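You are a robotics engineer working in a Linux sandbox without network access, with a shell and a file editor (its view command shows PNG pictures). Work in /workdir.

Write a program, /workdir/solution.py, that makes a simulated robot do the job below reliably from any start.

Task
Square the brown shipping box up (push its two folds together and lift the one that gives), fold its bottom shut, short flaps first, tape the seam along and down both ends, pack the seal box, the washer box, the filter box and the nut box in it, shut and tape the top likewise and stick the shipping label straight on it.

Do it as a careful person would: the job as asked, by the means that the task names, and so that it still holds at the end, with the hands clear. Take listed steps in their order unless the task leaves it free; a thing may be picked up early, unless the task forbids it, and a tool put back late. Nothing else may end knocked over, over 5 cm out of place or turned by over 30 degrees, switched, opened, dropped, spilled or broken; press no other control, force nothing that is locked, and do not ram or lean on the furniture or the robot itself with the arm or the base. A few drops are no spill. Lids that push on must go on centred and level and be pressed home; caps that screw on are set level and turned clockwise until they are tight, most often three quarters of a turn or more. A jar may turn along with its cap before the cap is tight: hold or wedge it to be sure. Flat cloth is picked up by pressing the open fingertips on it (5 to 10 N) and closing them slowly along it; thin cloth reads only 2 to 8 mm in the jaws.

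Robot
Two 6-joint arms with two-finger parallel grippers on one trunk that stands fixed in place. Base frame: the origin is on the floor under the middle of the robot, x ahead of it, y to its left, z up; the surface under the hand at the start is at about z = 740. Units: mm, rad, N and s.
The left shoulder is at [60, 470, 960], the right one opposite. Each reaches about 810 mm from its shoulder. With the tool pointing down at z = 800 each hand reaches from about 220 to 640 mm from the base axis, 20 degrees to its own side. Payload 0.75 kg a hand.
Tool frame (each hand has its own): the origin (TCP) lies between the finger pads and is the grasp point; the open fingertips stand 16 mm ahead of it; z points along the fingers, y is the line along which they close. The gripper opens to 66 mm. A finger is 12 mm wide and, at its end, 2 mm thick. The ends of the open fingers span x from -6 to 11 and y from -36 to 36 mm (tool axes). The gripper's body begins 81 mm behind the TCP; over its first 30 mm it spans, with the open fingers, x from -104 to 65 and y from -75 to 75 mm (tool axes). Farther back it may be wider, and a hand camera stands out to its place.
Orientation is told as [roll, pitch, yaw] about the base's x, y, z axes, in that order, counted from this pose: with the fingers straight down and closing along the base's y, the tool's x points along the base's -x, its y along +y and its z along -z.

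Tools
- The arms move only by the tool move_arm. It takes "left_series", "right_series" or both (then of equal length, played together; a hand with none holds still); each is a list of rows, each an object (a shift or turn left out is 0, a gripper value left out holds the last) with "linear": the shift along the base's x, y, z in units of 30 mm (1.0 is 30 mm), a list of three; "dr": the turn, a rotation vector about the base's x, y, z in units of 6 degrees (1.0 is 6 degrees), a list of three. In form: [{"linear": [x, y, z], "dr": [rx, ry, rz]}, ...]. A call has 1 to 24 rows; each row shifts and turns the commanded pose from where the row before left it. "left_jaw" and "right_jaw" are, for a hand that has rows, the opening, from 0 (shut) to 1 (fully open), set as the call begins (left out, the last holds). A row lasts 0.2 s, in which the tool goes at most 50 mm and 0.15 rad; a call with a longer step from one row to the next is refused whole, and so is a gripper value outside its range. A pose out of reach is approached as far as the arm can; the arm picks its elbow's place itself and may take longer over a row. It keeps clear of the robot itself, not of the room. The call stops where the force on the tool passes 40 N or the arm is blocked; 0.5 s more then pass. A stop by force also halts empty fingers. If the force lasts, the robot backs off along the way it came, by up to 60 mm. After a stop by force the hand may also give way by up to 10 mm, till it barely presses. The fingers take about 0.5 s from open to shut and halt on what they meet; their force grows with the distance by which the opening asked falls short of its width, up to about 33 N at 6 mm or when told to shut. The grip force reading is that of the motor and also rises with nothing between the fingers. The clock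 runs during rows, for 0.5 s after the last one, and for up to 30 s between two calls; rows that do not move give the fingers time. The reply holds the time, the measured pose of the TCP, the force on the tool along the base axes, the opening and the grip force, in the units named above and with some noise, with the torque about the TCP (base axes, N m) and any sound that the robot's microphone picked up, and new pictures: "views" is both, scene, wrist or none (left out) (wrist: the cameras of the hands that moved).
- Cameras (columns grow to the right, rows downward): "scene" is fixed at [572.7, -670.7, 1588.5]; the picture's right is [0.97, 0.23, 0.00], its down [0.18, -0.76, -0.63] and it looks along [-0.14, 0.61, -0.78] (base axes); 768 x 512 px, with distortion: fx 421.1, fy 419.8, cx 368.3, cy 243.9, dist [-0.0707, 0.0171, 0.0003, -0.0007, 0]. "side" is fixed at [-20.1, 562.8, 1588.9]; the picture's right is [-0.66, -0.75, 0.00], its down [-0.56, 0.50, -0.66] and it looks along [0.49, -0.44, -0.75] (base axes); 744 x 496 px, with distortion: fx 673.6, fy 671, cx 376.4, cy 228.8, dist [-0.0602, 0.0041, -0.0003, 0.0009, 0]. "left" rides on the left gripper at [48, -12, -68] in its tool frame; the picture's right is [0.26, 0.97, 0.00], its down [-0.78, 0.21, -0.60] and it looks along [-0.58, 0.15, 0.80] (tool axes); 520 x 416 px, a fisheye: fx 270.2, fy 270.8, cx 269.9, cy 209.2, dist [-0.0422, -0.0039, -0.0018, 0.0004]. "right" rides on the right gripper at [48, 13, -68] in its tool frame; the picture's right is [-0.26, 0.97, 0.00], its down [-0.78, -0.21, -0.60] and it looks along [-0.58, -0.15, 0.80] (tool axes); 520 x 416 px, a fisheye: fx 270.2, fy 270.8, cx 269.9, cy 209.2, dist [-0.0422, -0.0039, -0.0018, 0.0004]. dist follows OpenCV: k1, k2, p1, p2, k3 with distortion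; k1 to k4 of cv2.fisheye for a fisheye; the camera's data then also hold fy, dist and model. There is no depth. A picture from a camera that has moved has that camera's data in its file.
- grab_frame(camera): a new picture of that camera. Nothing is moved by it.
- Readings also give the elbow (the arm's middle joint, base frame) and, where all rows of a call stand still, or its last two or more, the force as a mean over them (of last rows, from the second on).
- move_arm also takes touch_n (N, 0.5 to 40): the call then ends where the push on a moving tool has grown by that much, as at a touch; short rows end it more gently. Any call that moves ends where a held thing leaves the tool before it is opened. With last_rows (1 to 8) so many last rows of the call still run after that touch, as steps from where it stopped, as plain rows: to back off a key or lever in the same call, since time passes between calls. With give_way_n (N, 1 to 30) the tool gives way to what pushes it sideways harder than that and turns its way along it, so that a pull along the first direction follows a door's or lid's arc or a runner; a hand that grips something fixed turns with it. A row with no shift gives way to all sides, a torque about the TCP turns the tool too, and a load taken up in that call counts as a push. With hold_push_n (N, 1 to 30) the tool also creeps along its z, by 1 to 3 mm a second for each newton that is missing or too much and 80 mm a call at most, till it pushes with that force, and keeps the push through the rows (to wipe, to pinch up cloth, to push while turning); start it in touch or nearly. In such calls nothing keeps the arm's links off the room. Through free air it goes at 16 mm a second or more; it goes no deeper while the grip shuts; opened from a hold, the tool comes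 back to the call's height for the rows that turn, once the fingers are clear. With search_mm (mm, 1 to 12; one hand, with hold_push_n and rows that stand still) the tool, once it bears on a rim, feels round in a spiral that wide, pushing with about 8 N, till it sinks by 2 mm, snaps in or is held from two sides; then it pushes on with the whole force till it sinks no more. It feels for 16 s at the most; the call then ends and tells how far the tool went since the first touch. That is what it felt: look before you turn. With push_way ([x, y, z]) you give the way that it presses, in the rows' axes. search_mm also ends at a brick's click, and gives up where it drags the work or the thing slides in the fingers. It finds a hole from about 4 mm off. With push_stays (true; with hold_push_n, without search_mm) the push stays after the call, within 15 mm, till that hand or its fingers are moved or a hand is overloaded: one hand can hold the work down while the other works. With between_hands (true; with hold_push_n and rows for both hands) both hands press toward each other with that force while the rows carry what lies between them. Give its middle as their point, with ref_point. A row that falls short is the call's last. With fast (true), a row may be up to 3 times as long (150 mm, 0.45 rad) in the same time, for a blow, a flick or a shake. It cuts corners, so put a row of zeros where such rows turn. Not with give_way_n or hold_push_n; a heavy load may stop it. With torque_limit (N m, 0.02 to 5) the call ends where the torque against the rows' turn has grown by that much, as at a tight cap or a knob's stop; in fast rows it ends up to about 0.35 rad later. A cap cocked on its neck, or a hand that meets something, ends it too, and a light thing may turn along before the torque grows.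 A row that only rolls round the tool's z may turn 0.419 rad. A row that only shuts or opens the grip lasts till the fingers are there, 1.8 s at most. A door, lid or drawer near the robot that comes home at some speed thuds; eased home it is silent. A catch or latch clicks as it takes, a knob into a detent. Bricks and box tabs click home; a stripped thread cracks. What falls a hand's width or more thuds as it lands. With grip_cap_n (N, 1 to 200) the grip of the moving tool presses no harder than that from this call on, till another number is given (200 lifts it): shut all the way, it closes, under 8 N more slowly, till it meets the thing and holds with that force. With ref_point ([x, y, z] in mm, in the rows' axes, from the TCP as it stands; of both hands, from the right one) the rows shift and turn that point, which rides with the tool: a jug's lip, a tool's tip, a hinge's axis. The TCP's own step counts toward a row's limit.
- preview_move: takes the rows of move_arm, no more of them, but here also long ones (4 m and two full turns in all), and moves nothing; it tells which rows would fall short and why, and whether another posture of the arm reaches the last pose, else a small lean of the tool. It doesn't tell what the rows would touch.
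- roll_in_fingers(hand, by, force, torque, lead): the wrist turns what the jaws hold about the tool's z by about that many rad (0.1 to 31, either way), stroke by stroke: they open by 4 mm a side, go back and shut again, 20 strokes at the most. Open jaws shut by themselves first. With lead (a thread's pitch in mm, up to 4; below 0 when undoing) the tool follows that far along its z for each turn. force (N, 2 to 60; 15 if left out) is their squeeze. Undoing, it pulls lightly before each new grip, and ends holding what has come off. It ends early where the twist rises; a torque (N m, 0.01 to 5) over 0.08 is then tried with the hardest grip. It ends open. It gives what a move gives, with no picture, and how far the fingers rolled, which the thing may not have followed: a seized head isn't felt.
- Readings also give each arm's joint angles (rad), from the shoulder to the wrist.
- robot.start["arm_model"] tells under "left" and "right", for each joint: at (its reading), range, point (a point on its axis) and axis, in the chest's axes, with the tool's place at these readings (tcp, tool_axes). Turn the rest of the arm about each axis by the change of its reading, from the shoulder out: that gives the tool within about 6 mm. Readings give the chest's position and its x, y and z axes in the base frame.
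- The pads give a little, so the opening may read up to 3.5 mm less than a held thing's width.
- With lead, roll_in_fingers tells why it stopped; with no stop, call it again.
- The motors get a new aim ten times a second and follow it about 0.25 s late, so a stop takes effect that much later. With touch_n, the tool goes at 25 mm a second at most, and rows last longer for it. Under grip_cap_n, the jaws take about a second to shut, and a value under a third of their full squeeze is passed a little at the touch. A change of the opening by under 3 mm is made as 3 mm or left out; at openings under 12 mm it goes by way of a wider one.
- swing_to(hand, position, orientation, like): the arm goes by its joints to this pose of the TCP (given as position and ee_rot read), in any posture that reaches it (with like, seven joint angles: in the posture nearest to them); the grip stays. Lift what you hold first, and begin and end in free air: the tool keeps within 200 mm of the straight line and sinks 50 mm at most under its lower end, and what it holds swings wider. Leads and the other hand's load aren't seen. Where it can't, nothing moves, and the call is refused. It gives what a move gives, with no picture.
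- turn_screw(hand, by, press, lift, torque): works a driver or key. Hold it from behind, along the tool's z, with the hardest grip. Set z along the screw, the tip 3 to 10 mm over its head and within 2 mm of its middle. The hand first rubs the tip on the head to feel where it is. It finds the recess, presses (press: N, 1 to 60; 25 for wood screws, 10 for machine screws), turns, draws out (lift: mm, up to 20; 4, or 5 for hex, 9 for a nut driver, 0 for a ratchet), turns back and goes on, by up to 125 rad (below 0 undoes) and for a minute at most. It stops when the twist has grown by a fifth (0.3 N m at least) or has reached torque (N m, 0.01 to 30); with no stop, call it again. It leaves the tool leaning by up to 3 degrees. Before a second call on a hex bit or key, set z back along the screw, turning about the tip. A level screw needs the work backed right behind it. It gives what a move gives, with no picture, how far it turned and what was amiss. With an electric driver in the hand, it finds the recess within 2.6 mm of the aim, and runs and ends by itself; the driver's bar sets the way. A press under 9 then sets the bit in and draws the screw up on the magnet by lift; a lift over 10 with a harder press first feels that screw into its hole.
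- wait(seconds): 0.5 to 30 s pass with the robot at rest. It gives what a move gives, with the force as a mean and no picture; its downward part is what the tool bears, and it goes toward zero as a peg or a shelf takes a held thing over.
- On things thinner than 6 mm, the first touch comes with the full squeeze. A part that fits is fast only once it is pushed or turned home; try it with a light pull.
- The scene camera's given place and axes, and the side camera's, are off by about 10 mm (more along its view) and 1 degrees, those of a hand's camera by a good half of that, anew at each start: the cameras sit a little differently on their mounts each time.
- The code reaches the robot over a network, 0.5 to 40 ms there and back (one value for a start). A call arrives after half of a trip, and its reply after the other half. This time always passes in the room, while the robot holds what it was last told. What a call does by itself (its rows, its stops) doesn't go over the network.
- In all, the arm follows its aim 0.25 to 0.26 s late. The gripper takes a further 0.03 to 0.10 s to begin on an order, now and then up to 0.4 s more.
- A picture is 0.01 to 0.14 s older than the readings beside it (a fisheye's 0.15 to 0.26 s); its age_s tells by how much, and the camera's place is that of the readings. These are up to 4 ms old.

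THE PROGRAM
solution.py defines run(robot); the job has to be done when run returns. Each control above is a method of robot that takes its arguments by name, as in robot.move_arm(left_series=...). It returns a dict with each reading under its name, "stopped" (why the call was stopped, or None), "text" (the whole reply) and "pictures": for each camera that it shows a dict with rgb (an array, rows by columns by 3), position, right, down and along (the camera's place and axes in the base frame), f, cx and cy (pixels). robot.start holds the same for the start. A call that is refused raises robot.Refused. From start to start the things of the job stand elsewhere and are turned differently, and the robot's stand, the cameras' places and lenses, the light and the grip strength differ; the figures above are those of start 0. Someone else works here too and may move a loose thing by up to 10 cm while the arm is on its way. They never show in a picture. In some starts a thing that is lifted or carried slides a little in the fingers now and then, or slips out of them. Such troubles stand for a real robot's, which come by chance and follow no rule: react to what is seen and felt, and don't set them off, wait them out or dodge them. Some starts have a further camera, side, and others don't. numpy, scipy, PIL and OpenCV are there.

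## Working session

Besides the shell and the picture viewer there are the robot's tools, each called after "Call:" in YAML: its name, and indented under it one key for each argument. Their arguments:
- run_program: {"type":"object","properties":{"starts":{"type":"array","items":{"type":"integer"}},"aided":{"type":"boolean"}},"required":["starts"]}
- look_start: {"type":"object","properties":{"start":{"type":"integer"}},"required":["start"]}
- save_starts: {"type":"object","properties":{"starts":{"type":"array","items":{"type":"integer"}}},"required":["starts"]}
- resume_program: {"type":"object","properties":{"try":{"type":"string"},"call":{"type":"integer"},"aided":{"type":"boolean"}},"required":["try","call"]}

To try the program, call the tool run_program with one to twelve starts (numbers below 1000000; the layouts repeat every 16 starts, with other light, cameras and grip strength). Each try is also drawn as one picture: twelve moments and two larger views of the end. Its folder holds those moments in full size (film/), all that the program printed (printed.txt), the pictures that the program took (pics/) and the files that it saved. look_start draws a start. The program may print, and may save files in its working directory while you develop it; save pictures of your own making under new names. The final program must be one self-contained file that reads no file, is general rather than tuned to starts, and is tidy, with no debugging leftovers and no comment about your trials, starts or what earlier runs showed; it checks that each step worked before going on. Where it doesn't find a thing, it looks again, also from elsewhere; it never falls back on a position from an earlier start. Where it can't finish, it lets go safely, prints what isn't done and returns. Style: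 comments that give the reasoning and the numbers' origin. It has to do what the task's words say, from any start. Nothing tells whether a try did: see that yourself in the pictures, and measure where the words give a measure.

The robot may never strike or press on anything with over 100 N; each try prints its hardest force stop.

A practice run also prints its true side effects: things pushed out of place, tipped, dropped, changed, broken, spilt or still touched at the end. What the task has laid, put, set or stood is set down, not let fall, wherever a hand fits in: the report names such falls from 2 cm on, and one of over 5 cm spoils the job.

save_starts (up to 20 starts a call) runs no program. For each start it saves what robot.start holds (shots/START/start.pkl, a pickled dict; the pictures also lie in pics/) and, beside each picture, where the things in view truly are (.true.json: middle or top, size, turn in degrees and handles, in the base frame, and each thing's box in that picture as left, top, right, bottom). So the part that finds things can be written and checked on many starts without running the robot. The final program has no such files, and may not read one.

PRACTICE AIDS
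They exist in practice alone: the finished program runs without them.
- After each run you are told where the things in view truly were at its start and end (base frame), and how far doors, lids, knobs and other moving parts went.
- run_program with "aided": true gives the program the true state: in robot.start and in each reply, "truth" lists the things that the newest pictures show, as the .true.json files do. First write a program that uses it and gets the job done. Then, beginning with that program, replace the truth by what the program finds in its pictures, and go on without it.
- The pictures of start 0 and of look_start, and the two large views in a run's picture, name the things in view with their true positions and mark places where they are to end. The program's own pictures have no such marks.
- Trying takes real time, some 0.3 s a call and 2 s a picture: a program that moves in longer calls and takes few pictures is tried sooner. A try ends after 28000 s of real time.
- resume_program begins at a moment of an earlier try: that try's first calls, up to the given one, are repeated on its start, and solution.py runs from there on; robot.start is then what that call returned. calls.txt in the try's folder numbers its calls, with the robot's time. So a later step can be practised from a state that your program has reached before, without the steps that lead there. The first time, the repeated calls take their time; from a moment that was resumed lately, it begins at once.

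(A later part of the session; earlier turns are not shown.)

```bash
cd /workdir; cat src/closing.py src/taping.py
```

```text
from squaring import *

LONG_HINGE, SHORT_HINGE = vec(0, 76.75, -1.75), vec(111.75, 0, -5.75)
# The long flaps are worked a little off the middle, towards the left arm, which has less reach to spare.
ALONG = -20.0


def hinge_of(out):
    return out * (abs(out[0]) * SHORT_HINGE[0] + abs(out[1]) * LONG_HINGE[1]) + Z * (SHORT_HINGE[2] if out[0] else LONG_HINGE[2])


def flap_axes(out, angle):
    """Direction from hinge to edge, and outer normal, of a flap folded inward by `angle` (axes of the top)."""
    a = np.radians(angle)
    return np.cos(a) * Z - np.sin(a) * out, np.cos(a) * out + np.sin(a) * Z


def short_pose(hand, angle):
    """Shut fingertips on the outer face of the short flap on that hand's side. Both hands lean 15 degrees towards the
    right shoulder, which lifts the bulky end of the camera mount over the upright long flaps and spares the right arm's
    reach; the tips go 24 mm the other way, so that the grippers' racks pass between the long flaps."""
    if hand == 'left':
        R = turn(X, 15) @ hand_axes(0, np.interp(angle, [90, 150], [66, 82]), -90)
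    else:
        R = turn(X, np.interp(angle, [20, 60], [25, 15])) @ hand_axes(180, np.interp(angle, [90, 150], [82, 86]), 90)
    out = -SIDE[hand] * X
    up, normal = flap_axes(out, angle)
    radius = np.interp(angle, [0, 50], [58, 46])
    return touching(hinge_of(out) + radius * up + BOARD / 2 * normal + 24 * Y, normal, R)


def long_pose(hand, angle):
    """Shut fingertips on the outer face of the long flap on that hand's side."""
    out = SIDE[hand] * Y
    R = hand_axes(5, 61) if hand == 'left' else hand_axes(95, 56)
    up, normal = flap_axes(out, angle)
    radius = np.interp(angle, [30, 90], [62, 48])
    return touching(hinge_of(out) + ALONG * X + radius * up + BOARD / 2 * normal, normal, R)


def pinch_pose(angle):
    """Left hand astride the far flap."""
    upright = Pose([ALONG - 3, 76.75, 50], hand_axes(0, np.interp(angle, [-25, -10], [55, 68])))
    return upright.turned(turn(X, angle), LONG_HINGE)


def back_stop(gap):
    return touching(vec(ALONG, -HALF_W - gap, -16), -Y, hand_axes(90, 57))


def crease_force(angle, rest, full):
    """A crease is elastic over the first 45 degrees and then yields at about the same moment."""
    return full * np.clip((angle - rest) / 35, 0, 1)


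def above(top, pose):
    """The pose lifted until the fingertips clear the upright flaps."""
    return pose.shifted(max(0, top.p[2] + 115 - pose.p[2]) * Z)


def fold_short_flaps(job):
    """A crease keeps two thirds of a fold that is held for some seconds, so 152 degrees leave the flaps level."""
    rig, top, rests = job.rig, job.box.top, {'left': job.box.left, 'right': job.box.right}
    start = {h: top @ short_pose(h, rests[h] - 16) for h in HANDS}
    rig.travel(**{h: above(top, p) for h, p in start.items()}, jaws={h: 0 for h in HANDS})
    rig.reach(**{h: p.shifted(35 * Z) for h, p in start.items()})
    rig.reach(**start, step=12)
    angles = {h: np.r_[np.linspace(rests[h] - 4, 152, 14), 152, 152] for h in HANDS}
    paths = {h: [top @ short_pose(h, a) for a in angles[h]] for h in HANDS}
    forces = {h: [-top.R @ flap_axes(-SIDE[h] * X, a)[1] * crease_force(a, rests[h], 7) for a in angles[h]] for h in HANDS}
    rig.push(paths, forces, limit=15)
    rig.note('deep')
    rig.wait(6)
    rig.move(**{h: [top @ short_pose(h, 120), top @ short_pose(h, 90), above(top, top @ short_pose(h, 90))]
                for h in HANDS}, step=15)


def pinch_far_flap(rig, top, angle):
    pose = top @ pinch_pose(angle)
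    clear = pose.shifted(55 * top.R @ flap_axes(Y, angle)[0])
    rig.travel(left=above(top, clear), jaws={'left': 44})
    rig.reach(left=clear)
    rig.reach(left=pose, step=15)
    rig.move(jaws={'left': 0}, rest=3, grip_cap_n=200)
    if rig.width('left') < 1:
        raise Snag('the far flap is not between the fingers')


def leave_far_flap(rig, top, angle):
    rig.move(jaws={'left': 40}, rest=2)
    rig.anchor('left')
    clear = rig.aim['left'].shifted(55 * top.R @ flap_axes(Y, angle)[0])
    rig.move(left=[clear, above(top, clear)], step=20)


def off_spot(job):
    distance, angle = apart(job.box.top, level([*job.spot, job.box.top.p[2]], SPOT_YAW))
    return distance > 14 or angle > 5


def drag_to_spot(job):
    rig, box = job.rig, job.box
    goal = level([*job.spot, box.top.p[2]], SPOT_YAW)
    park(rig, 'right')
    pinch_far_flap(rig, box.top, box.far)
    rig.reach(left=goal @ pinch_pose(box.far), step=10)
    leave_far_flap(rig, goal, box.far)
    box.top = goal


def fold_near_flap(job):
    """The left hand holds the far flap. It gives by a centimetre, and the box with it, so the right hand follows."""
    rig, top, rest = job.rig, job.box.top, job.box.near
    pinch_far_flap(rig, top, job.box.far)
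    hold, across = rig.pose('left'), top.R[:, 1]
    start = top @ long_pose('right', rest - 14)
    beside = start.shifted(-across * np.interp(rest, [-30, 0], [30, 5]))
    rig.travel(right=above(top, beside), jaws={'right': 0})
    rig.reach(right=[beside, start], step=20)
    angle, shift = rest - 8, 0.0
    for _ in range(16):
        to = min(90, angle + 15)
        force = -top.R @ flap_axes(-Y, to)[1] * crease_force(to, rest, 9)
        rig.move(right=rig.loaded('right', (top @ long_pose('right', to)).shifted(shift * across), (force, TIP)),
                 left=rig.loaded('left', hold, (-across * (force @ across), np.zeros(3))), step=8)
        shift = (rig.pose('left').p - hold.p) @ across
        _, y, z = top.inv() @ (rig.pose('right') @ TIP) - hinge_of(-Y) - shift * Y
        angle = np.degrees(np.arctan2(y, z) + np.arcsin(min(1, 6 / np.hypot(y, z))))
        if to == 90:
            break
    rig.note('near down')
    rig.wait(2)
    rig.move(right=[(top @ long_pose('right', a)).shifted(shift * across) for a in (70, 45, 20)]
             + [(top @ back_stop(30)).shifted(70 * Z)], left=hold, step=15)
    leave_far_flap(rig, top, job.box.far)


def fold_far_flap(job):
    """The right hand, which is stiff that way, backs the near wall."""
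    rig, top, rest = job.rig, job.box.top, job.box.far
    start = top @ long_pose('left', rest - 16)
    beside = start.shifted(top.R[:, 1] * np.interp(rest, [-30, 0], [25, 5]))
    rig.travel(left=above(top, beside), right=above(top, top @ back_stop(25)), jaws={'left': 0, 'right': 60})
    rig.reach(left=[beside, start], right=[(top @ back_stop(25)).shifted(30 * Z), top @ back_stop(15)], step=20)
    rig.move(right=top @ back_stop(-3), step=6)
    angles = np.r_[np.arange(rest - 4, 85, 11), 90, 90, 90]
    rig.push({'left': [top @ long_pose('left', a) for a in angles]},
             {'left': [-top.R @ flap_axes(Y, a)[1] * crease_force(a, rest, 8) for a in angles]}, limit=15, every=1)
    rig.note('far down')
    rig.wait(2)
    rig.move(left=[top @ long_pose('left', a) for a in (75, 55, 35)] + [(top @ long_pose('left', 25)).shifted(40 * Z)], step=15)
    rig.move(right=(top @ back_stop(50)).shifted(70 * Z))


def fold_flaps(job):
    """Short flaps first. The long ones spring back to about 50 degrees, from where one hand can press both down."""
    for _ in range(12):
        box = job.box
        expected = box.flaps.copy()
        if off_spot(job) and box.far < 20:
            step = drag_to_spot
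        elif min(box.left, box.right) < 78 and max(box.near, box.far) < 20:
            step, expected[:2] = fold_short_flaps, 90
        elif box.near < 38:
            step, expected[2] = fold_near_flap, 50
        elif box.far < 38:
            step, expected[3] = fold_far_flap, 50
        else:
            return
        job.rig.note('-- ' + step.__name__, '')
        try:
            step(job)
        except Snag:
            withdraw(job.rig, box.top.p[2] + 115)
        see_box(job, expected)
    raise Trouble('the flaps could not be folded')
from closing import *

# The gun's axes: origin in the roller's middle, x away from the handle, y towards the roll, z along the axles.
GUN_GRIP = Pose([-190, 33.5, -3], tool_axes(heading(0, 52), -Y))


def gun_at(x, z, tilt, y=0.0):
    """The gun in the top's axes with its roller across the seam; at tilt 0 the handle stands straight up."""
    forward = heading(0, 90 - tilt)
    return Pose([x, y, z], np.column_stack([forward, np.cross(-Y, forward), -Y]))


def hover(top, x, y=0.0):
    """The gun upright and so high that its roller clears the label feeder as it swings to or from its mat."""
    return top @ gun_at(x, TABLE + 235 - top.p[2], 0, y)


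def straddle(z, x=-82.0):
    """Open fingertips on both long flaps, astride the seam at the left end."""
    return tip_pose(vec(x, 0, z + 2.7), hand_axes(0, 63), TIP)


def side_hold(z):
    """Shut fingertips on the far flap, clear of the tape's track."""
    return tip_pose(vec(-75, 60, z), hand_axes(-60, 48, -90), TIP)


def hold_flaps(job):
    """Presses both long flaps shut and measures the box again, as the press may shift it."""
    rig, box = job.rig, job.box
    rig.travel(left=box.top @ straddle(95), jaws={'left': 66})
    rig.reach(left=box.top @ straddle(58))
    for z, force in ((25, 6), (0, 12)):
        rig.move(left=rig.loaded('left', box.top @ straddle(z), (-force * Z, TIP)), step=6)
    rig.note('held')
    see_box(job, [90] * 4, ['right'])


def take_gun(job):
    rig = job.rig
    for _ in range(4):
        job.gun = see_gun(rig, job.gun, 300)
        rig.travel(right=(job.gun @ GUN_GRIP).shifted(110 * Z))
        rig.reach(right=(job.gun @ GUN_GRIP).shifted(65 * Z))
        fit, gun = fit_gun(rig.look('right'), job.gun)
        rig.seen('the tape gun', None, fit)
        if fit.quality < 0.45 or apart(gun, job.gun)[0] > 15:
            rig.rise(TABLE + 200, 'right')
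            continue
        job.gun, grip = gun, gun @ GUN_GRIP
        try:
            rig.reach(right=grip.shifted(35 * Z), jaws={'right': 55})
            rig.reach(right=grip, step=10)
            rig.move(jaws={'right': 0}, rest=4, grip_cap_n=200)
            rig.move(right=grip.shifted(50 * Z), step=12)
            if 15 < rig.width('right') < 28:
                return
        except Snag:
            rig.anchor('right')
        rig.move(jaws={'right': 55}, rest=3)
        rig.rise(TABLE + 200, 'right')
    raise Trouble('the tape gun could not be taken')


def see_grip(rig, grip, hands):
    """The gun's weight turns it between the pads, so its place in the hand is measured."""
    views = rig.look(*hands)
    handle = rig.pose('right') @ grip.inv() @ Pose(GUN_GRIP.p)
    parts = [(p - GUN_GRIP.p, yaw, half) for p, yaw, half in GUN + [TAPE_RUN]]
    fit = locate(views, [view.warm() for view in views], rigid(parts, handle),
                 [[0, 0, 0, 0, droop, 0] for droop in (0, -6, 6, -12)], [5, 1, 5, 2, 8, 1.5], np.zeros(6), enough=0.8)
    rig.seen('the grip', views, fit)
    return Pose(GUN_GRIP.p) @ adjusted(handle, fit.x).inv() @ rig.pose('right') if fit.found >= 15 else grip


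def roll(rig, top, grip, points, step=6):
    for point in points:
        # With the tape stuck on, a stop by force must not end the stroke.
        with suppress(Snag):
            rig.move(right=top @ gun_at(*point) @ grip, step=step)
        rig.gunlog(top, grip)


def lay_tape(job, grip):
    rig, top = job.rig, job.box.top
    rig.reach(right=top @ gun_at(148, -57, 0) @ grip)
    roll(rig, top, grip, [(110, -57, 0), (78, -57, 0), (78, -35, 0, -3), (90, -15, 0, -4), (100, 8, 0, -4), (98, 14, 5, -4),
                          (85, -6, 10, -6), (40, -6, 15, -8), (-10, -6, 20, -8)])
    rig.move(left=top @ straddle(25, -95), step=8)
    rig.anchor('left')
    rig.move(left=top @ side_hold(30), jaws={'left': 0})
    rig.reach(left=top @ side_hold(15))
    rig.move(left=rig.loaded('left', top @ side_hold(0), (-9 * Z, TIP)), step=6)
    roll(rig, top, grip, [(-50, -8, 25, -8), (-95, -8, 35, -8), (-125, -6, 45, -8), (-147, 2, 53, -6), (-147, -10, 53, -5),
                          (-115, -10, 53, -5), (-96, -10, 53, -5), (-96, -45, 53, -5), (-96, -62, 53, -5), (-150, -62, 45, -5)])
    roll(rig, top, grip, [(-160, -20, 35), (-160, 30, 30), (-160, 75, 25)], step=15)
    rig.move(right=top @ gun_at(-60, 75, 10, -60) @ grip, left=(top @ side_hold(80)).shifted(top.R @ vec(-20, 40, 0)), step=20)


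def return_gun(job, grip):
    rig = job.rig
    rig.travel(right=[hover(job.box.top, 140, -100) @ grip, (job.gun @ grip).shifted(150 * Z)])
    grip = see_grip(rig, grip, ['right'])
    rig.reach(right=(job.gun @ grip).shifted(40 * Z))
    rig.reach(right=(job.gun @ grip).shifted(2 * Z), step=8)
    rig.move(jaws={'right': 50}, rest=3)
    rig.rise(TABLE + 200, 'right')


def tape_track(view, stations, across):
    """For each station, how far beside it the tape's middle runs; nan where there is no tape. The tape is 48 mm wide
    and more orange than the board on both sides of it."""
    offsets = np.arange(-66, 67, 2.0)
    tint = sample(view.red - view.blue, view.project(stations[:, None] + offsets[:, None] * across))
    middles = np.arange(-30, 31, 2.0)
    away = offsets[:, None] - middles
    band, left, right = (part / part.sum(0) for part in (np.abs(away) < 23, np.abs(away + 31) < 6, np.abs(away - 31) < 6))
    contrast = tint @ band - np.maximum(tint @ left, tint @ right)
    return np.where(contrast.max(1) > 0.1, middles[contrast.argmax(1)], np.nan)


def taped(views, top, stations):
    """For each station on the seam's line, whether a picture shows tape that laps it by 8 mm a side."""
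    return np.any([np.abs(tape_track(view, top @ stations, top.R[:, 1])) <= 16 for view in views], 0)


SEAM = np.arange(-100, 101, 20.0)[:, None] * X


def tape_missing(job):
    """The number of places without tape, of eleven on the seam and five on the upper 42 mm of each end."""
    rig, top = job.rig, see_box(job, [90] * 4).top
    views = rig.views
    rig.travel(left=vantage('left', top @ vec(-HALF_L, 0, -30), 240, -32, 64), right=top @ Pose([185, -30, 90], hand_axes(120, 64)))
    found = [taped(views + rig.look(*HANDS), top, SEAM)]
    for hand, view in zip(HANDS, rig.views):
        found.append(taped([view], top, -SIDE[hand] * HALF_L * X - np.arange(14, 43, 7.0)[:, None] * Z))
    rig.note('tape', *[''.join('#' if v else '-' for v in f) for f in found])
    return int(np.sum(~np.concatenate(found)))


def run_tape(job):
    rig = job.rig
    hold_flaps(job)
    take_gun(job)
    rig.move(right=(job.gun @ GUN_GRIP).shifted(150 * Z))
    rig.travel(right=[hover(job.box.top, 160) @ GUN_GRIP, job.box.top @ gun_at(160, -20, 0) @ GUN_GRIP])
    grip = see_grip(rig, GUN_GRIP, HANDS)
    rig.griplog(grip)
    rig.anchor('right')
    lay_tape(job, grip)
    return_gun(job, grip)


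def tape_seam(job):
    """A strip that has run off the seam or broken off is gone over with another."""
    for allowed in (0, 0, 2):
        run_tape(job)
        if tape_missing(job) <= allowed:
            return
    raise Trouble('the tape does not cover the seam and its ends')
```

```bash
cd /workdir; cat src/turning.py src/goods.py src/packing.py src/labelling.py
```

```text
from taping import *

PACKING_SPOT = vec(385, 25)
# The box is held 30 mm under its middle, below its centre of weight, so that it swings upright by itself.
PIVOT = 30.0


def pivot_pose(hand, share, gap=0.0):
    """Shut fingertips on a long wall, rolled by a share of half a turn (axes of the box's middle). The left hand's
    lean and roll keep its camera mount above the small boxes."""
    R = hand_axes(-84, 26, 130 + 185 * share) if hand == 'left' else hand_axes(102, 12, 250 - 180 * share)
    return tip_pose(vec(0, SIDE[hand] * (HALF_W + 1 + gap), -PIVOT), R, TIP)


def roll_over(job):
    """Both hands pinch the box between their fingertips, lift it and roll it end over end."""
    rig, start = job.rig, job.box.top.shifted(-HALF_H * Z)
    end = level([*PACKING_SPOT, TABLE + HALF_H + 2 * PIVOT - 3], SPOT_YAW)
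    trim = {h: np.zeros(3) for h in HANDS}

    def on_the_way(share):
        # The corners sweep 160 mm round the pivot, and stay clear of the table and the instruction board.
        frame = start.towards(end, share)
        frame.p[2] = start.p[2] + np.interp(share, [0, 0.2, 0.7, 1], [35, 70, 70, 15])
        return frame.shifted(-25 * np.sin(np.pi * share) * X), share

    def carry(frames, step):
        frame, share = frames[-1]
        across = frame.R[:, 1]
        rig.move(**{h: [rig.loaded(h, f @ pivot_pose(h, s), (-SIDE[h] * 9 * across, TIP)).shifted(trim[h]) for f, s in frames]
                    for h in HANDS}, step=step)
        lag = {h: frame @ pivot_pose(h, share) @ TIP - rig.pose(h) @ TIP for h in HANDS}
        rig.note('s %.2f' % share, frame.R.T @ lag['left'], frame.R.T @ lag['right'])
        if (lag['left'] - lag['right']) @ across > 25:
            raise Snag('the box is not between the fingertips')
        for h in HANDS:
            trim[h] += 0.6 * (lag[h] + across * ((sum(lag.values()) / 2 - lag[h]) @ across))

    rig.travel(left=(start @ pivot_pose('left', 0, 50)).shifted(120 * Z),
               right=(start @ pivot_pose('right', 0, 60)).shifted(170 * Z), jaws={h: 0 for h in HANDS})
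    rig.move(**{h: (start @ pivot_pose(h, 0, 30)).shifted(10 * Z) for h in HANDS})
    rig.reach(**{h: start @ pivot_pose(h, 0, 6) for h in HANDS})
    carry([(start, 0)], 6)
    for first, last in ((0, 0), (0, 0.25), (0.25, 0.5), (0.5, 0.75), (0.75, 1)):
        carry([on_the_way(s) for s in np.linspace(first, last, 5)[1:]], 12)
    carry([(end, 1)], 6)
    rig.move(**{h: (end @ pivot_pose(h, 1, 20)).shifted(8 * Z) for h in HANDS}, step=6)
    rig.move(**{h: (end @ pivot_pose(h, 1, 50)).shifted(70 * Z) for h in HANDS})


def turn_over(job):
    """Either way up the box has the same outline; the tape tells which side is on top."""
    rig, taped_top, corner = job.rig, job.box.top.p[2], job.box.corner
    for _ in range(3):
        place = level([*PACKING_SPOT, 0], SPOT_YAW)
        try:
            roll_over(job)
        except Snag:
            withdraw(rig, taped_top + 60)
            place = job.box.top
        job.box = Box(Pose([*place.p[:2], TABLE + 2 * HALF_H], place.R), 180 - corner, np.zeros(4), 90)
        top = see_box(job).top
        top = Pose([*top.p[:2], taped_top], top.R)
        if taped(rig.views, top, SEAM).mean() < 0.5:
            return
        job.box = Box(top, corner, [90] * 4, 0)
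    raise Trouble('the box could not be turned over')


def inner_pose(hand, angle):
    """Shut fingertips on the inner face of the long flap on that hand's side."""
    out = SIDE[hand] * Y
    up, normal = flap_axes(out, angle)
    R = hand_axes(-3, 58) if hand == 'left' else hand_axes(92, 62)
    return touching(hinge_of(out) + 58 * up - BOARD / 2 * normal, -normal, R)


def splay_flaps(job):
    """Both long flaps are pushed outward at once, so the box stays where it is. From 80 degrees they return to 45."""
    rig, top, rests = job.rig, job.box.top, {'left': job.box.far, 'right': job.box.near}
    start = {h: top @ inner_pose(h, min(rests[h], 0) + 12) for h in HANDS}
    rig.travel(**{h: above(top, p).shifted(SIDE[h] * 20 * top.R[:, 1]) for h, p in start.items()}, jaws={h: 0 for h in HANDS})
    rig.reach(**{h: p.shifted(40 * Z) for h, p in start.items()})
    rig.reach(**start, step=10)
    rig.move(**{h: [rig.loaded(h, top @ inner_pose(h, a), (top.R @ flap_axes(SIDE[h] * Y, a)[1]
                                                         * crease_force(5 - a, -rests[h], 8), TIP))
                    for a in np.linspace(min(rests[h], 0) + 5, -80, 12)] for h in HANDS}, step=8)
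    rig.note('splayed')
    rig.wait(2)
    rig.move(**{h: [top @ inner_pose(h, a) for a in (-70, -50, -30)] + [(top @ inner_pose(h, -10)).shifted(60 * Z)]
                for h in HANDS}, step=12)


def open_wide(job):
    """The gripper only gets down into the box with the long flaps spread."""
    for _ in range(4):
        if max(job.box.near, job.box.far) < -32:
            return
        try:
            splay_flaps(job)
        except Snag:
            withdraw(job.rig, job.box.top.p[2] + 115)
        see_box(job, [0, 0, -45, -45])
    raise Trouble('the long flaps could not be spread')
from turning import *

# Length, width and height (mm) of the small boxes, and the hue of the coloured half of their faces.
ITEMS = {'seal': (75, 56, 36), 'washer': (80, 50, 40), 'filter': (70, 45, 34), 'nut': (80, 52, 38)}
HUES = {'seal': vec(0.75, -0.9), 'washer': vec(-0.8, 0.7), 'filter': vec(-0.75, -0.45), 'nut': vec(1.2, -0.15)}
ORDER_BOARD = TABLE + 6
LABEL_HALF, FEEDER = vec(57, 38, 0.2), TABLE + 81


class Sighting:
    """A thing with a level, oblong top, as one picture shows it: the middle of the top, with x along it."""

    def __init__(self, view, paint, half, score, pose, rise):
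        body = rigid([((0, 0, -half[2]), 0, half)], pose)
        fit = Fit([view], [paint], body, np.zeros(6), [8, 8, rise, 0, 0, 8], reaches=(10, 6, 4, 3), spacing=4)
        self.pose, self.half = adjusted(pose, fit.x), half
        self.score, self.fit, self.found, self.x = score, fit, fit.found, np.r_[self.pose.p, azimuth_of(self.pose.R[:, 0])]
        # Print and lettering leave about half of the match, and shaded sides a part of the outline.
        self.quality = min(score / 0.3, fit.quality / 0.5, 1)


def fit_item(view, name, centre, reach, size):
    """The item's top is half coloured, with white letters, and half white."""
    own, white, half = view.coloured(HUES[name]), view.white(), vec(*size) / 2
    filled = cv2.morphologyEx(own, cv2.MORPH_CLOSE, np.ones((7, 7)))
    patches = [(filled, lambda u, v: inside(u, v) & (v > 0)), (white, lambda u, v: inside(u, v) & (v < 0)),
               (1 - white, lambda u, v: border(u, v) & (v < 0))]
    score, pose = best_match(view, centre, reach, half[:2], patches, range(0, 360, 10))
    return Sighting(view, np.maximum(own, white), half, score, pose, 3)


def fit_label(view, centre, reach, yaws):
    white = view.white()
    score, pose = best_match(view, centre, reach, LABEL_HALF[:2], [(white, inside), (1 - white, border)], yaws)
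    return Sighting(view, white, LABEL_HALF, score, pose, 1)
from goods import *

FLOOR = -98.5
# Places in the box: x, y, height of the underside over the floor, azimuth and lean. They leave the ends free, where
# the short flaps have to dip in, and the nut box lies across two others.
SLOTS = {'seal': (23, -32, 0, -90, -6), 'washer': (0, 41, 0, 0, 15), 'filter': (-34, -32, 3, -90, 6), 'nut': (0, -28, 36, -90, 0)}
# The hand in the axes of an item, whose origin is the middle of its top.
ITEM_GRIP = tip_pose(vec(0, 0, -13), hand_axes(0, 76), TIP)


def slot_pose(name):
    x, y, lift, azimuth, lean = SLOTS[name]
    _, width, height = ITEMS[name]
    flat = level([x, y, FLOOR + lift + height + 2], azimuth)
    lean *= np.sign(flat.R[:, 0] @ (X + Y))
    return flat @ Pose().turned(turn(X, lean), vec(0, -np.sign(lean) * width / 2, -height))


def pick_pose(item):
    """Of the two ways round and a few leans, the grip that is most upright and well within reach."""
    def cost(pose, lean):
        q, spare = joints_for('left', pose.shifted(60 * Z))
        return abs(lean) + 2 * max(0, 15 - spare) + 3 * abs(q[5])

    options = [(item @ Pose(R=turn(Z, way) @ turn(X, lean)) @ ITEM_GRIP, lean)
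               for way in (0, 180) for lean in (0, 5, -5, 10, -10, 15, -15)]
    return min(options, key=lambda option: cost(*option))[0]


def over_flaps(pose):
    return within_reach('left', Pose([*pose.p[:2], TABLE + 235], pose.R), 5)


def find_item(rig, name):
    centre = vec(490, 380, ORDER_BOARD + ITEMS[name][2])
    return sight(rig, ['left'], centre, lambda views: fit_item(views[0], name, centre, 300, ITEMS[name]),
                 'the %s box' % name, 380, 86).pose


def pick_item(rig, name):
    item = find_item(rig, name)
    rig.travel(left=over_flaps(pick_pose(item)))
    for _ in range(3):
        rig.reach(left=pick_pose(item).shifted(60 * Z))
        seen = fit_item(rig.look('left')[0], name, item.p, 110, ITEMS[name])
        rig.seen('the %s box' % name, None, seen)
        if seen.quality < 0.7:
            break
        moved, item = np.linalg.norm(seen.pose.p - item.p), seen.pose
        if moved < 15:
            grip = pick_pose(item)
            rig.reach(left=grip.shifted(25 * Z), within=1.5)
            rig.reach(left=grip, step=8)
            rig.move(jaws={'left': 0}, rest=4, grip_cap_n=14)
            rig.move(left=grip.shifted(50 * Z), step=15)
            rig.note('holds', rig.width('left'))
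            if abs(rig.width('left') - ITEMS[name][1]) < 7:
                return
            break
    raise Snag('the %s box is not in the fingers' % name)


def place_item(rig, top, name):
    slot = top @ slot_pose(name) @ ITEM_GRIP
    rig.travel(left=[over_flaps(rig.aim['left']), over_flaps(slot)])
    rig.reach(left=slot.shifted(55 * Z), step=20)
    rig.reach(left=slot, step=8, within=2)
    rig.note('in')
    rig.move(jaws={'left': rig.width('left') + 8}, rest=3)
    rig.move(left=[slot @ Pose(-25 * Z), over_flaps(slot @ Pose(-25 * Z))], step=25, grip_cap_n=200)


def in_box(views, top, name):
    """The area (mm2) of the item's colour that shows through the box's opening, at the height of the item's top."""
    x, y = np.meshgrid(np.arange(-105, 106, 2.0), np.arange(-70, 71, 2.0))
    points = np.stack([x, y, np.full_like(x, slot_pose(name).p[2])], -1)
    areas = []
    for view in views:
        eye = top.inv() @ view.pose.p
        rim = points + (eye - points) * points[..., 2:] / (points[..., 2:] - eye[2])
        through = inside(rim[..., 0] / INNER_L, rim[..., 1] / INNER_W)
        areas.append(4 * (sample(view.coloured(HUES[name]), view.project(top @ points)) * through).sum())
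    return max(areas)


def pack_item(job, name):
    rig = job.rig
    for _ in range(4):
        try:
            pick_item(rig, name)
            place_item(rig, job.box.top, name)
        except Snag:
            withdraw(rig, TABLE + 235)
        top = see_box(job).top
        rig.travel(left=vantage('left', top @ slot_pose(name).p, 300, -40, 92))
        area = in_box(rig.look(*HANDS), top, name)
        rig.note('area', area)
        rig.packed(top)
        if area > 400:
            return
    raise Trouble('the %s box could not be packed' % name)


def pack(job):
    for name in ITEMS:
        pack_item(job, name)
from packing import *

# The label's axes: origin in its middle, x along it and away from the end that overhangs the feeder.
# One finger goes under that end's right corner and one over it.
LABEL_GRIP = tip_pose(vec(-46, -26, 0), turn(Y, 22) @ hand_axes(55, 0, 90), (2, 0, 11))
LABEL_Y = -33.0


def push_out(job):
    """The hand that lays the label reaches back over the robot's platform unless the box stands 395 mm out."""
    rig, top = job.rig, job.box.top
    way = (400 - top.p[0]) / top.R[0, 1]
    if way > 12:
        top = top @ Pose(-ALONG * X)
        rig.travel(right=(top @ back_stop(25)).shifted(70 * Z), jaws={'right': 60})
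        rig.reach(right=top @ back_stop(15))
        rig.move(right=top @ back_stop(-way), step=8)
        rig.move(right=(top @ back_stop(25 - way)).shifted(70 * Z))
        job.box.top = job.box.top @ Pose(way * Y)
    see_box(job)


def take_label(job):
    rig, centre = job.rig, job.gun @ vec(-100, -85, 0)
    centre[2] = FEEDER
    label = sight(rig, ['right'], centre, lambda views: fit_label(views[0], centre, 160, range(-40, 41, 8)),
                  'the label', 230, 88).pose
    grip = (label @ LABEL_GRIP).shifted(4 * Z)
    ready = grip @ Pose(-45 * Z)
    rig.travel(right=ready.shifted(90 * Z), jaws={'right': 30})
    rig.reach(right=ready)
    rig.look('right')
    rig.reach(right=grip, step=10)
    rig.move(jaws={'right': 0}, rest=4, grip_cap_n=200)
    rig.move(right=[grip.shifted(45 * Z), grip.shifted(vec(-20, 0, 130))], step=12)


def lay_label(job):
    rig, top = job.rig, job.box.top

    def at(x, z, y=0):
        return top @ Pose([x, LABEL_Y + y, z]) @ LABEL_GRIP

    rig.travel(right=at(14, 105), left=vantage('left', top @ vec(0, LABEL_Y, 20), 260, -50, 80))
    rig.reach(right=at(14, 70))
    rig.look(*HANDS)
    rig.packed(top)
    rig.reach(right=at(13, 50), step=6)
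    rig.reach(right=at(2, 20), step=6)
    rig.look(*HANDS)
    rig.move(jaws={'right': 12}, rest=3)
    rig.move(right=at(-3, 25, -30), step=6)
    rig.move(right=at(2, 80, -90), step=12)
    rig.look('left')
    rig.packed(top)


def press_label(job, label):
    """Dabs the label down from its middle outward; wiping could shift it before the glue holds."""
    rig, R = job.rig, hand_axes(90, 66)
    rig.travel(right=label @ touching(40 * Z, Z, R, 20), jaws={'right': 20})
    for x in (0, 40, -40):
        for y in (0, 27, -27):
            dab = label @ touching(vec(x, y, 0), Z, R, 20)
            rig.move(right=dab.shifted(14 * Z), step=15)
            rig.move(right=rig.loaded('right', dab, (-5 * Z, TIP)), step=8)
            rig.note('dab', (label.inv() @ (rig.pose('right') @ TIP))[2], rig.force('right')[2])
            rig.move(right=dab.shifted(14 * Z), step=15)
    rig.rise(label.p[2] + 115, 'right')


def stick_label(job):
    push_out(job)
    take_label(job)
    lay_label(job)
    press_label(job, job.box.top @ Pose(LABEL_Y * Y))
    see_box(job)
    job.rig.packed(job.box.top)
```

```bash
cd /workdir; cat dev.py; cat brief ck last; cat show.py; cat exp3.py | head -60
```

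```text
import sys, pickle, os, builtins
sys.path.insert(0,'/workdir/src')
from motion import *
np.set_printoptions(precision=1,suppress=True,linewidth=200)
_log=open('log.txt','a') if os.path.exists('.link') else sys.stdout
def P(*a): builtins.print(*a,file=_log,flush=True)
def f1(v): return '['+' '.join('%.1f'%x for x in v)+']'
def f0(v): return '['+' '.join('%.0f'%x for x in v)+']'
def st(rig,tag='',hands=HANDS):
    for h in hands:
        m=rig.pose(h);c=rig.aim[h]
        P(tag,h[0],'t%.0f'%rig.reply['t'],f0(m.p),'e',f1(m.p-c.p),'%.1f'%np.degrees(np.linalg.norm(rotvec(m.R@c.R.T))),'F',f0(rig.force(h)),'w%.1f'%rig.width(h),'q5 %.2f'%rig.joints(h)[4])
    extra(rig)
def extra(rig):
    skip=('t:','left_','right_','chest','right joints','left joints')
    for l in rig.reply['text'].split('\n'):
        if not l.startswith(skip): P('   >>',l[:200])
def things(r): return {t['name'].replace('brown shipping box ',''):t for t in r.get('truth',[])}
def boxst(r,tag=''):
    T=things(r)
    nm=lambda k:(k[0]+'W' if k.endswith('wall') else k[0]+k.split()[1][0])
    s=' '.join('%s=%.0f'%(nm(k),T[k]['now']) for k in sorted(T,key=lambda k:nm(k)[1] if 'now' in T[k] else '') if 'now' in T[k])
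    b=T.get('brown shipping box',{})
    P('   BOX',tag,b.get('centre'),b.get('yaw'),b.get('tilt'),s)
def save_state(rig,name='end',**more):
    pickle.dump(dict(aim={h:(rig.aim[h].p,rig.aim[h].R) for h in HANDS},lead=rig.lead,t=rig.reply['t'],more=more),open(name+'.pkl','wb'))
def load_state(rig,run,name='end'):
    s=pickle.load(open(f'/workdir/runs/{run}/{name}.pkl','rb'))
    rig.aim={h:Pose(*s['aim'][h]) for h in HANDS}; rig.lead=s['lead']
    return s['more']
def spat(az,dip,sgn,w=66):
    z=heading(az,dip); up=heading(az,dip-90)
    return tool_axes(z,sgn*up), vec(2,-sgn*(w/2+1),16)
def boxpts(x0,x1,y0,y1,z0,z1): return [(x,y,z) for x in (x0,(x0+x1)/2,x1) for y in (y0,(y0+y1)/2,y1) for z in (z0,z1)]
BODY=np.array(boxpts(-20,20,-75,75,-107,-81)+boxpts(-32,22,-28,28,-140,-107)+boxpts(-30,30,-30,30,-230,-140)+boxpts(-30,30,-30,30,-200,-170)+boxpts(-110,-55,-25,25,-145,-98)+boxpts(42,66,-25,25,-92,-66),float)
def feas(hand,pose,bent=1):
    q,sp=joints_for(hand,pose,bent)
    W=pose@BODY
    plat=np.min(np.maximum(W[:,0]-170,W[:,2]-833))
    return 'q '+' '.join('%.2f'%v for v in q)+' lim %.2f spare %.0f plat %.0f low %.0f'%(min((q-JOINT_LOW).min(),(JOINT_HIGH-q).min()),sp,plat,W[:,2].min()-740)
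def rep(rig,tag,loc={}):
    P(tag,' '.join('%s %s F%s'%(h[0].upper(),f1(rig.pose(h)@loc[h]),f0(rig.force(h))) for h in loc)); extra(rig); bx(rig)
def bx(rig):
    T=things(rig.reply); b=T.get('brown shipping box',{})
    P('     ',b.get('centre'),b.get('yaw'),b.get('tilt'),' '.join('%s=%.0f'%(k[0]+k.split()[1][0],T[k]['now']) for k in sorted(T,key=lambda k:(k.split()+[''])[1]+k) if 'now' in T[k] and (abs(T[k]['now'])>.5)))
CAM={h:Pose([48,-12.5*SIDE[h],-68],Rotation.from_matrix(np.column_stack([[0.26*SIDE[h],0.966,0],[-0.776,0.207*SIDE[h],-0.596],[-0.576,0.154*SIDE[h],0.803]])).as_matrix()) for h in HANDS}
def view_pose(hand,eye,target,R):
    """tool of orientation R placed so that its camera is at eye"""
    return Pose(np.asarray(eye,float)-R@CAM[hand].p,R)
from boxwork import *
SPOT,SPOT_YAW=vec(395,-28),-32.0
def true_box(rig,look=True):
    if look:
        rig.robot.grab_frame(camera='side'); rig.robot.grab_frame(camera='scene'); rig.reply=rig.robot.wait(seconds=0.5)
    T=things(rig.reply); T['front wall']=T.get('brown shipping box')
    m={'front wall':(0,-76.75,0),'back wall':(0,76.75,0),'left wall':(111.75,0,0),'right wall':(-111.75,0,0)}
    for w,(x,y,h) in {'front':(0,-76.75,51),'back':(0,76.75,51),'left':(111.75,0,47),'right':(-111.75,0,47)}.items():
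        for e,s in (('top',1),('bottom',-1)):
            t=T.get(f'{w} {e} flap')
            if t:
                a=np.radians(t['now']); o=unit([x,y,0]); m[f'{w} {e} flap']=vec(x,y,s*h)+38*(np.cos(a)*s*Z-np.sin(a)*o)
    ks=[k for k in m if T.get(k)]
    A=np.array([m[k] for k in ks],float); Bp=np.array([T[k]['centre'] for k in ks],float)
    R=Rotation.align_vectors(Bp-Bp.mean(0),A-A.mean(0))[0].as_matrix()
    B=Pose(Bp.mean(0)-R@A.mean(0),R)
    P('   truebox',f1(B.p),'L',np.round(R[:,0],2).tolist(),'H',np.round(R[:,2],2).tolist(),'n',len(ks),'res %.1f'%np.abs(B@A-Bp).max())
    return B
def true_top(B):
    d=B.R[:,0]*np.sign(-B.R[1,0]); return Pose(B.p+HALF_H*Z,turn(Z,np.degrees(np.arctan2(d[1],d[0]))))
def check(hand,path,bent=1):
    Q=[joints_for(hand,p,bent) for p in path]; q=np.array([a for a,b in Q]); W=np.vstack([p@BODY for p in path])
    return '%s spare %.0f q3 %.2f..%.2f q4 %.2f..%.2f q5 %.2f..%.2f plat %.0f low %.0f'%(hand,min(b for a,b in Q),q[:,3].min(),q[:,3].max(),q[:,4].min(),q[:,4].max(),q[:,5].min(),q[:,5].max(),np.maximum(W[:,0]-170,W[:,2]-833).min(),W[:,2].min())
def true_box(rig,look=True):
    """box pose from the truth, shear taken out"""
    if look:
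        rig.robot.grab_frame(camera='side'); rig.robot.grab_frame(camera='scene'); rig.reply=rig.robot.wait(seconds=0.5)
    T=things(rig.reply); T['front wall']=T.get('brown shipping box')
    th=np.radians(T['left wall']['now'] if T.get('left wall') else 180-T['back wall']['now'] if T.get('back wall') else 90)
    w=vec(-np.cos(th),np.sin(th),0); nl=vec(np.sin(th),np.cos(th),0)
    ctr={'front':-76.75*w,'back':76.75*w,'left':111.75*X,'right':-111.75*X}; out={'front':-Y,'back':Y,'left':nl,'right':-nl}
    m={k+' wall':c for k,c in ctr.items()}
    for k,h in {'front':51,'back':51,'left':47,'right':47}.items():
        for e,s in (('top',1),('bottom',-1)):
            t=T.get(f'{k} {e} flap')
            if t:
                a=np.radians(t['now']); m[f'{k} {e} flap']=ctr[k]+s*h*Z+38*(np.cos(a)*s*Z-np.sin(a)*out[k])
    ks=[k for k in m if T.get(k)]
    A=np.array([m[k] for k in ks],float); Bp=np.array([T[k]['centre'] for k in ks],float)
    R=Rotation.align_vectors(Bp-Bp.mean(0),A-A.mean(0))[0].as_matrix()
    B=Pose(Bp.mean(0)-R@A.mean(0),R); B.shear=np.degrees(th)
    P('   box',f0(B.p),'az %.1f'%np.degrees(np.arctan2(R[1,0],R[0,0])),'H',np.round(R[:,2],2).tolist(),'sh %.0f'%B.shear,' '.join('%s=%.0f'%(k[0]+k.split()[1][0],T[k]['now']) for k in sorted(T,key=lambda k:(k.split()+[''])[1]+k) if k.endswith('flap') and abs(T[k]['now'])>.5))
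    return B
def _surf(x0,x1,y0,y1,z0,z1,d=8):
    g=np.stack(np.meshgrid(*[np.linspace(a,b,int((b-a)/d)+2) for a,b in ((x0,x1),(y0,y1),(z0,z1))],indexing='ij'),-1).reshape(-1,3)
    return g[(g[:,0]==x0)|(g[:,0]==x1)|(g[:,1]==y0)|(g[:,1]==y1)|(g[:,2]==z0)|(g[:,2]==z1)]
HULL=np.vstack([_surf(-20,20,-75,75,-107,-81),_surf(-32,22,-28,28,-140,-107),_surf(-30,30,-30,30,-230,-140),_surf(-110,-55,-25,25,-145,-98),_surf(42,66,-25,25,-92,-66)])
def fingers(w):
    return np.array([(2+sx*(6+0.17*(16-z)),sy*(w/2+k*(2+0.27*(16-z))),z) for z in np.arange(16,-82,-8) for sx in (-1,0,1) for sy in (-1,1) for k in (0,1)])
def hull(pose,w=66): return pose@np.vstack([HULL,fingers(w)])
def gap(A,B):
    from scipy.spatial import cKDTree
    return cKDTree(A).query(B)[0].min()
class DRig(Rig):
    """logs command and readings for a stiffness fit"""
    def play(self,paths,jaws=None,**o):
        r=Rig.play(self,paths,jaws,**o)
        if r: P('   STOP',r)
        with open('moves.pkl','ab') as f:
            for h in paths: pickle.dump((h,self.aim[h].p,self.aim[h].R,self.lead[h],self.pose(h).p,self.pose(h).R,self.joints(h),self.force(h),self.reply[h+'_moment'],r),f)
        return r
def lagger(rig,T):
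    def lag(tag): P(tag,' '.join('%s @%s e%s F%s'%(h[0],f0(T.inv()@(rig.pose(h)@vec(2,0,16))),f0(T.R.T@(rig.pose(h).p-rig.aim[h].p)),f0(T.R.T@rig.force(h))) for h in HANDS)); extra(rig); true_box(rig,False)
    return lag
def look_pose(hand,target,dist,az,dip,roll=0):
    """tool pose whose camera looks at target from that direction, picture upright-ish (tool closing axis level)"""
    R=hand_axes(az,dip,roll); c=R@CAM[hand].R[:,2]
    return view_pose(hand,np.asarray(target,float)-dist*c,target,R)
def true_state(rig,look=True):
    B=true_box(rig,look); T=true_top(B); I=things(rig.reply); up='top' if T.p[2]<880 else 'bottom'; A={}
    for k,t in I.items():
        if k.endswith(up+' flap'):
            c=T.inv()@vec(*t['centre'])
            A[('near' if c[1]<0 else 'far') if k.split()[0] in('front','back') else ('left' if c[0]<0 else 'right')]=t['now']
    return T,A
def _note(self,tag,*more):
    if more: return P(tag,*more)
    P(tag,' '.join('%s e%s F%s'%(h[0],f0(self.pose(h).p-self.aim[h].p),f0(self.force(h))) for h in HANDS))
    try: true_box(self,False)
    except Exception as e: pass
Rig.note=_note
def slabs(A,items=()):
    """(name, pose, half sizes) in the top frame"""
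    from closing import hinge_of,flap_axes
    S=[]
    for k,o in {'left':-X,'right':X,'near':-Y,'far':Y}.items():
        t=np.cross(Z,o); half=113.5 if o[1] else 78.5
        S.append((k+'W',Pose(hinge_of(o)*[1,1,0]+vec(0,0,-52.75 if o[1] else -54.75),np.column_stack([t,Z,np.cross(t,Z)])),vec(half,52.75 if o[1] else 50.75,1.75)))
        if k in A:
            up,n=flap_axes(o,A[k]); S.append((k,Pose(hinge_of(o)+38*up,np.column_stack([t,up,np.cross(t,up)])),vec(107.35 if o[1] else 72.35,38,1.75)))
    return S+list(items)
def clear(pts,S):
    out={}
    for n,p,h in S:
        q=np.abs(p.inv()@pts)-h; out[n]=(np.linalg.norm(np.maximum(q,0),axis=1)+np.minimum(q.max(1),0)).min()
    return out
def cl(pts,S,skip=(),lim=25): return ' '.join('%s:%.0f'%(k,v) for k,v in clear(pts,S).items() if v<lim and k not in skip)
HULL=np.vstack([_surf(-20,20,-75,75,-107,-81,4),_surf(-32,22,-28,28,-140,-107),_surf(-30,30,-30,30,-230,-140),_surf(-110,-55,-25,25,-145,-98,4),_surf(42,66,-25,25,-92,-66,4)])
def fingers(w):
    return np.array([(2+sx*(6+0.17*(16-z)),sy*(w/2+k*(2+0.27*(16-z))),z) for z in np.arange(16,-82,-3) for sx in (-1,0,1) for sy in (-1,1) for k in (0,1)])
def _gunlog(self,T,G):
    import exp3; exp3.gunlog(self,T,G)
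Rig.gunlog=_gunlog

def fingers(w):
    return np.array([(3+sx*(4.7+min(0.28*(16-z),17)),sy*(w/2+k*(2.1+min(0.37*(16-z),24))),z) for z in np.arange(16,-82,-3) for sx in (-1,0,1) for sy in (-1,1) for k in (0,1)])
#!/usr/bin/env python3
"""brief RUN: the steps with their times, and whatever went wrong"""
import sys,glob,re,os
runs=sorted(os.listdir('/workdir/runs')); pre=sys.argv[1] if len(sys.argv)>1 else runs[-1].split('_')[0]
for d in sorted(glob.glob('/workdir/runs/%s*'%pre),key=lambda d:int(d.split('start')[1])):
    if not os.path.exists(d+'/log.txt'): continue
    L=open(d+'/log.txt').read().split('\n'); out=[]; line=os.path.basename(d)+':'; last=None
    for l in L:
        if l.startswith('==='): line+=' '+l.split()[1]+'@'+l.split()[2][1:]
        elif l.startswith('-- '): line+=' '+{'drag_to_spot':'D','fold_short_flaps':'S','fold_near_flap':'N','fold_far_flap':'F'}.get(l.split()[1],l.split()[1])
        else:
            q=re.search(r'see#\d+ (.*) q([\d.]+)',l)
            bad=any(k in l for k in('STOP','SHORT','HEARD','TROUBLE','Error','File "','SNAG')) or (l.startswith('tape') and '-' in l) or (q and float(q.group(2))<0.7 and 'grip' not in l and not('gun' in l and float(q.group(2))>0.5))
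            if bad and l[:60]!=last: out+=[line,'      '+l.strip()[:int(os.environ.get('W',150))]] if line.strip() else ['      '+l.strip()[:int(os.environ.get('W',150))]]; line='  '; last=l[:60]
    print('\n'.join(out+[line]))
    e=[l for l in L if 'in box' in l]
    if e: print('   ',e[-1].strip())
#!/usr/bin/env python3
import sys,glob,pickle,re,os
sys.path[:0]=['/workdir','/workdir/src']
for d in sorted(glob.glob('/workdir/runs/%s*'%sys.argv[1])):
    calls=[l for l in open(d+'/calls.txt')]; out=[]
    for f in sorted(glob.glob(d+'/ck_*.pk'),key=os.path.getmtime):
        t=pickle.load(open(f,'rb'))['t']; best=None
        for l in calls:
            m=re.match(r'\s*(\d+)\D+?([\d.]+)',l)
            if m and 'wait' in l and (best is None or abs(float(m.group(2))-t)<best[0]): best=(abs(float(m.group(2))-t),m.group(1))
        out.append('%s@%s'%(os.path.basename(f)[3:-3],best[1]))
    print(os.path.basename(d),' '.join(out))
#!/bin/bash
# newest run dir(s)
cd /workdir/runs; n=$(ls | tail -1 | cut -d_ -f1); for d in ${n}_*; do echo "== $d  ($(wc -l < $d/calls.txt) calls)"; cat $d/log.txt 2>/dev/null | sed 's/ L \[[^]]*\]//; s/ n [0-9]* res [0-9.]*//; s/-0\.0,/0,/g; s/\b0\.0,/0,/g' | cut -c1-${W:-200} | tail -${1:-200}; done
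import sys,glob,json
from tools import *
# usage: show.py run cam idxs(comma, negative ok) [crop x0,y0,x1,y1] [scale] [cols]
run=glob.glob('/workdir/runs/'+sys.argv[1]+'*')[0] if '_' not in sys.argv[1] else '/workdir/runs/'+sys.argv[1]
fs=sorted(glob.glob(run+'/pics/*_%s.png'%sys.argv[2]),key=lambda f:int(f.split('/')[-1].split('_')[0]))
idx=range(len(fs)) if sys.argv[3]=='all' else [int(i) for i in sys.argv[3].split(',')]
ims=[]
for i in idx:
    im=rd(fs[i])
    if len(sys.argv)>4 and sys.argv[4]!='-':
        x0,y0,x1,y1=map(int,sys.argv[4].split(',')); im=im[y0:y1,x0:x1]
    s=float(sys.argv[5]) if len(sys.argv)>5 else 1
    if s!=1: im=cv2.resize(im,None,fx=s,fy=s,interpolation=cv2.INTER_CUBIC if s>1 else cv2.INTER_AREA)
    ims.append(label(gamma(im,0.8),fs[i].split('/')[-1][:-4]))
cols=int(sys.argv[6]) if len(sys.argv)>6 else max(1,min(len(ims),1400//ims[0].shape[1]))
save('/workdir/tmp/v.png',montage(ims,cols))
from exp2 import *
# gun frame: origin at the roller's centre, x=u (away from the handle), y=v, z=w
def grip_local(delta=90,flip=1,back=197,deep=-10):
    d=np.radians(delta); z=vec(np.cos(d),0,-np.sin(d))
    return Pose([-back,33,deep],tool_axes(z,-flip*Y))
def gun_at(T,x,z,tau,y=0):
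    t=np.radians(tau); u=vec(np.sin(t),0,-np.cos(t)); w=-Y
    return T@Pose([x,y,z],np.column_stack([u,np.cross(w,u),w]))
def stroke(T,tend=55):
    return [gun_at(T,*p) for p in [(150,-55,0),(125,-55,0),(125,0,0),(113,12,0),(50,12,0),(0,12,0),(-50,12,10),(-113,12,tend-10),(-125,0,tend),(-125,-40,tend),(-125,-75,tend),(-125,-75,30)]]
if __name__=='__main__':
  for flip in (1,-1):
    for delta in (80,90,100,110):
      G=grip_local(delta,flip); print('flip',flip,'delta',delta,f1(G.R[:,0]))
      print('  pick',check('right',[Pose([x+141,y-50,775],turn(Z,a))@G for x in (399,503) for y in (-233,-425) for a in (-5,5)]))
      for bent in (-1,1):
        print('  ',bent,check('right',[g@G for z in (919.75,845.5) for g in stroke(Pose([*SPOT,z],turn(Z,SPOT_YAW)))],bent))
def true_gun(rig):
    g=things(rig.reply)['red tape gun']; return Pose(g['centre'],turn(Z,g['yaw']))@Pose([141.5,-50.5,0])
def gun_err(rig,G):
    g=things(rig.reply).get('red tape gun')
    if not g: return 'gun unseen'
    I=(rig.pose('right')@G.inv()).inv()
    return 'gun ctr off %s handle off %s tilt %s'%(f1(I@g['centre']-vec(-141.5,50.5,0)),f1(I@g['handles'][0]-vec(-234.5,33.5,0)),g['tilt'])
GUN=np.array([(u,v,w) for u,v in [(12,0),(0,-12),(-10,24),(-51,60),(-103,113),(-156,60),(-103,8),(-295,23),(-295,43),(-66,98),(-141,98)] for w in (-29,29)],float)
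def true_grip(rig):
    """tool pose in the gun's frame, from the truth"""
    g=things(rig.reply).get('red tape gun'); H=rig.pose('right')
    if not g: return None
    c,h=vec(*g['centre']),vec(*g['handles'][0])
    R=Rotation.align_vectors([unit(c-h),-H.R[:,1]],[unit(vec(93,17,0)),Y],weights=[100,1])[0].as_matrix()
    K=Pose(c-R@vec(-141.5,50.5,0),R); G=K.inv()@H
    P('   grip p',f1(G.p),'delta %.1f'%np.degrees(np.arctan2(-G.R[2,2],G.R[0,2])),'twist %.1f'%np.degrees(np.arcsin(G.R[1,2])),'w %.1f'%rig.width('right'))
    return G
def jpath(hand,poses,n=10,bent=1):
    q=[joints_for(hand,p,bent)[0] for p in poses]
    return [forward(hand,a+(b-a)*s)[0] for a,b in zip(q,q[1:]) for s in np.linspace(0,1,n)]
def gun_pose(rig):
    g=things(rig.reply).get('red tape gun'); H=rig.pose('right')
    if not g: return None
    c,h=vec(*g['centre']),vec(*g['handles'][0])
    R=Rotation.align_vectors([unit(c-h),-H.R[:,1]],[unit(vec(93,17,0)),Y],weights=[100,1])[0].as_matrix()
    return Pose(c-R@vec(-141.5,50.5,0),R)
def gunlog(rig,T,G,tag=''):
    K=gun_pose(rig); H=rig.pose('right'); Ti=T.inv(); b=things(rig.reply)
    s='%s cmd %s read %s'%(tag,f0((Ti@rig.aim['right']@G.inv()).p),f0((Ti@H@G.inv()).p))
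    if K:
        k=Ti@K; g=K.inv()@H
        s+=' true %s tau %.0f lean %.0f dl %.0f tw %.0f'%(f0(k.p),np.degrees(np.arctan2(k.R[0,0],-k.R[2,0])),np.degrees(np.arcsin(k.R[1,0])),np.degrees(np.arctan2(-g.R[2,2],g.R[0,2])),np.degrees(np.arcsin(g.R[1,2])))
    s+=' F%s w%.1f'%(f0(T.R.T@rig.force('right')),rig.width('right'))
    s+=' '+' '.join('%s=%.0f'%(k[0]+k.split()[1][0],b[k]['now']) for k in b if k.split()[0] in('front','back') and k.endswith('flap') and b[k]['now']>10)
    if 'inside top' in b: s+=' box '+f0(Ti@vec(*b['inside top']['centre']))
    P(s); extra(rig)
def side_hold(T,z,x=20,y=58,az=-35,dip=60):
    return tip_pose(T@vec(x,y,z),hand_axes(az_of(T)+az,dip),(2,0,16))
def gunhull(K):
    from dev import _surf
    return K@np.vstack([_surf(-156,12,-12,113,-29,29),_surf(-295,-156,23,43,-18,18)])
def side_hold(T,z,x=-40,y=62,az=-50,dip=55,roll=-60):
    return tip_pose(T@vec(x,y,z),hand_axes(az_of(T)+az,dip,roll),(2,0,16))
```

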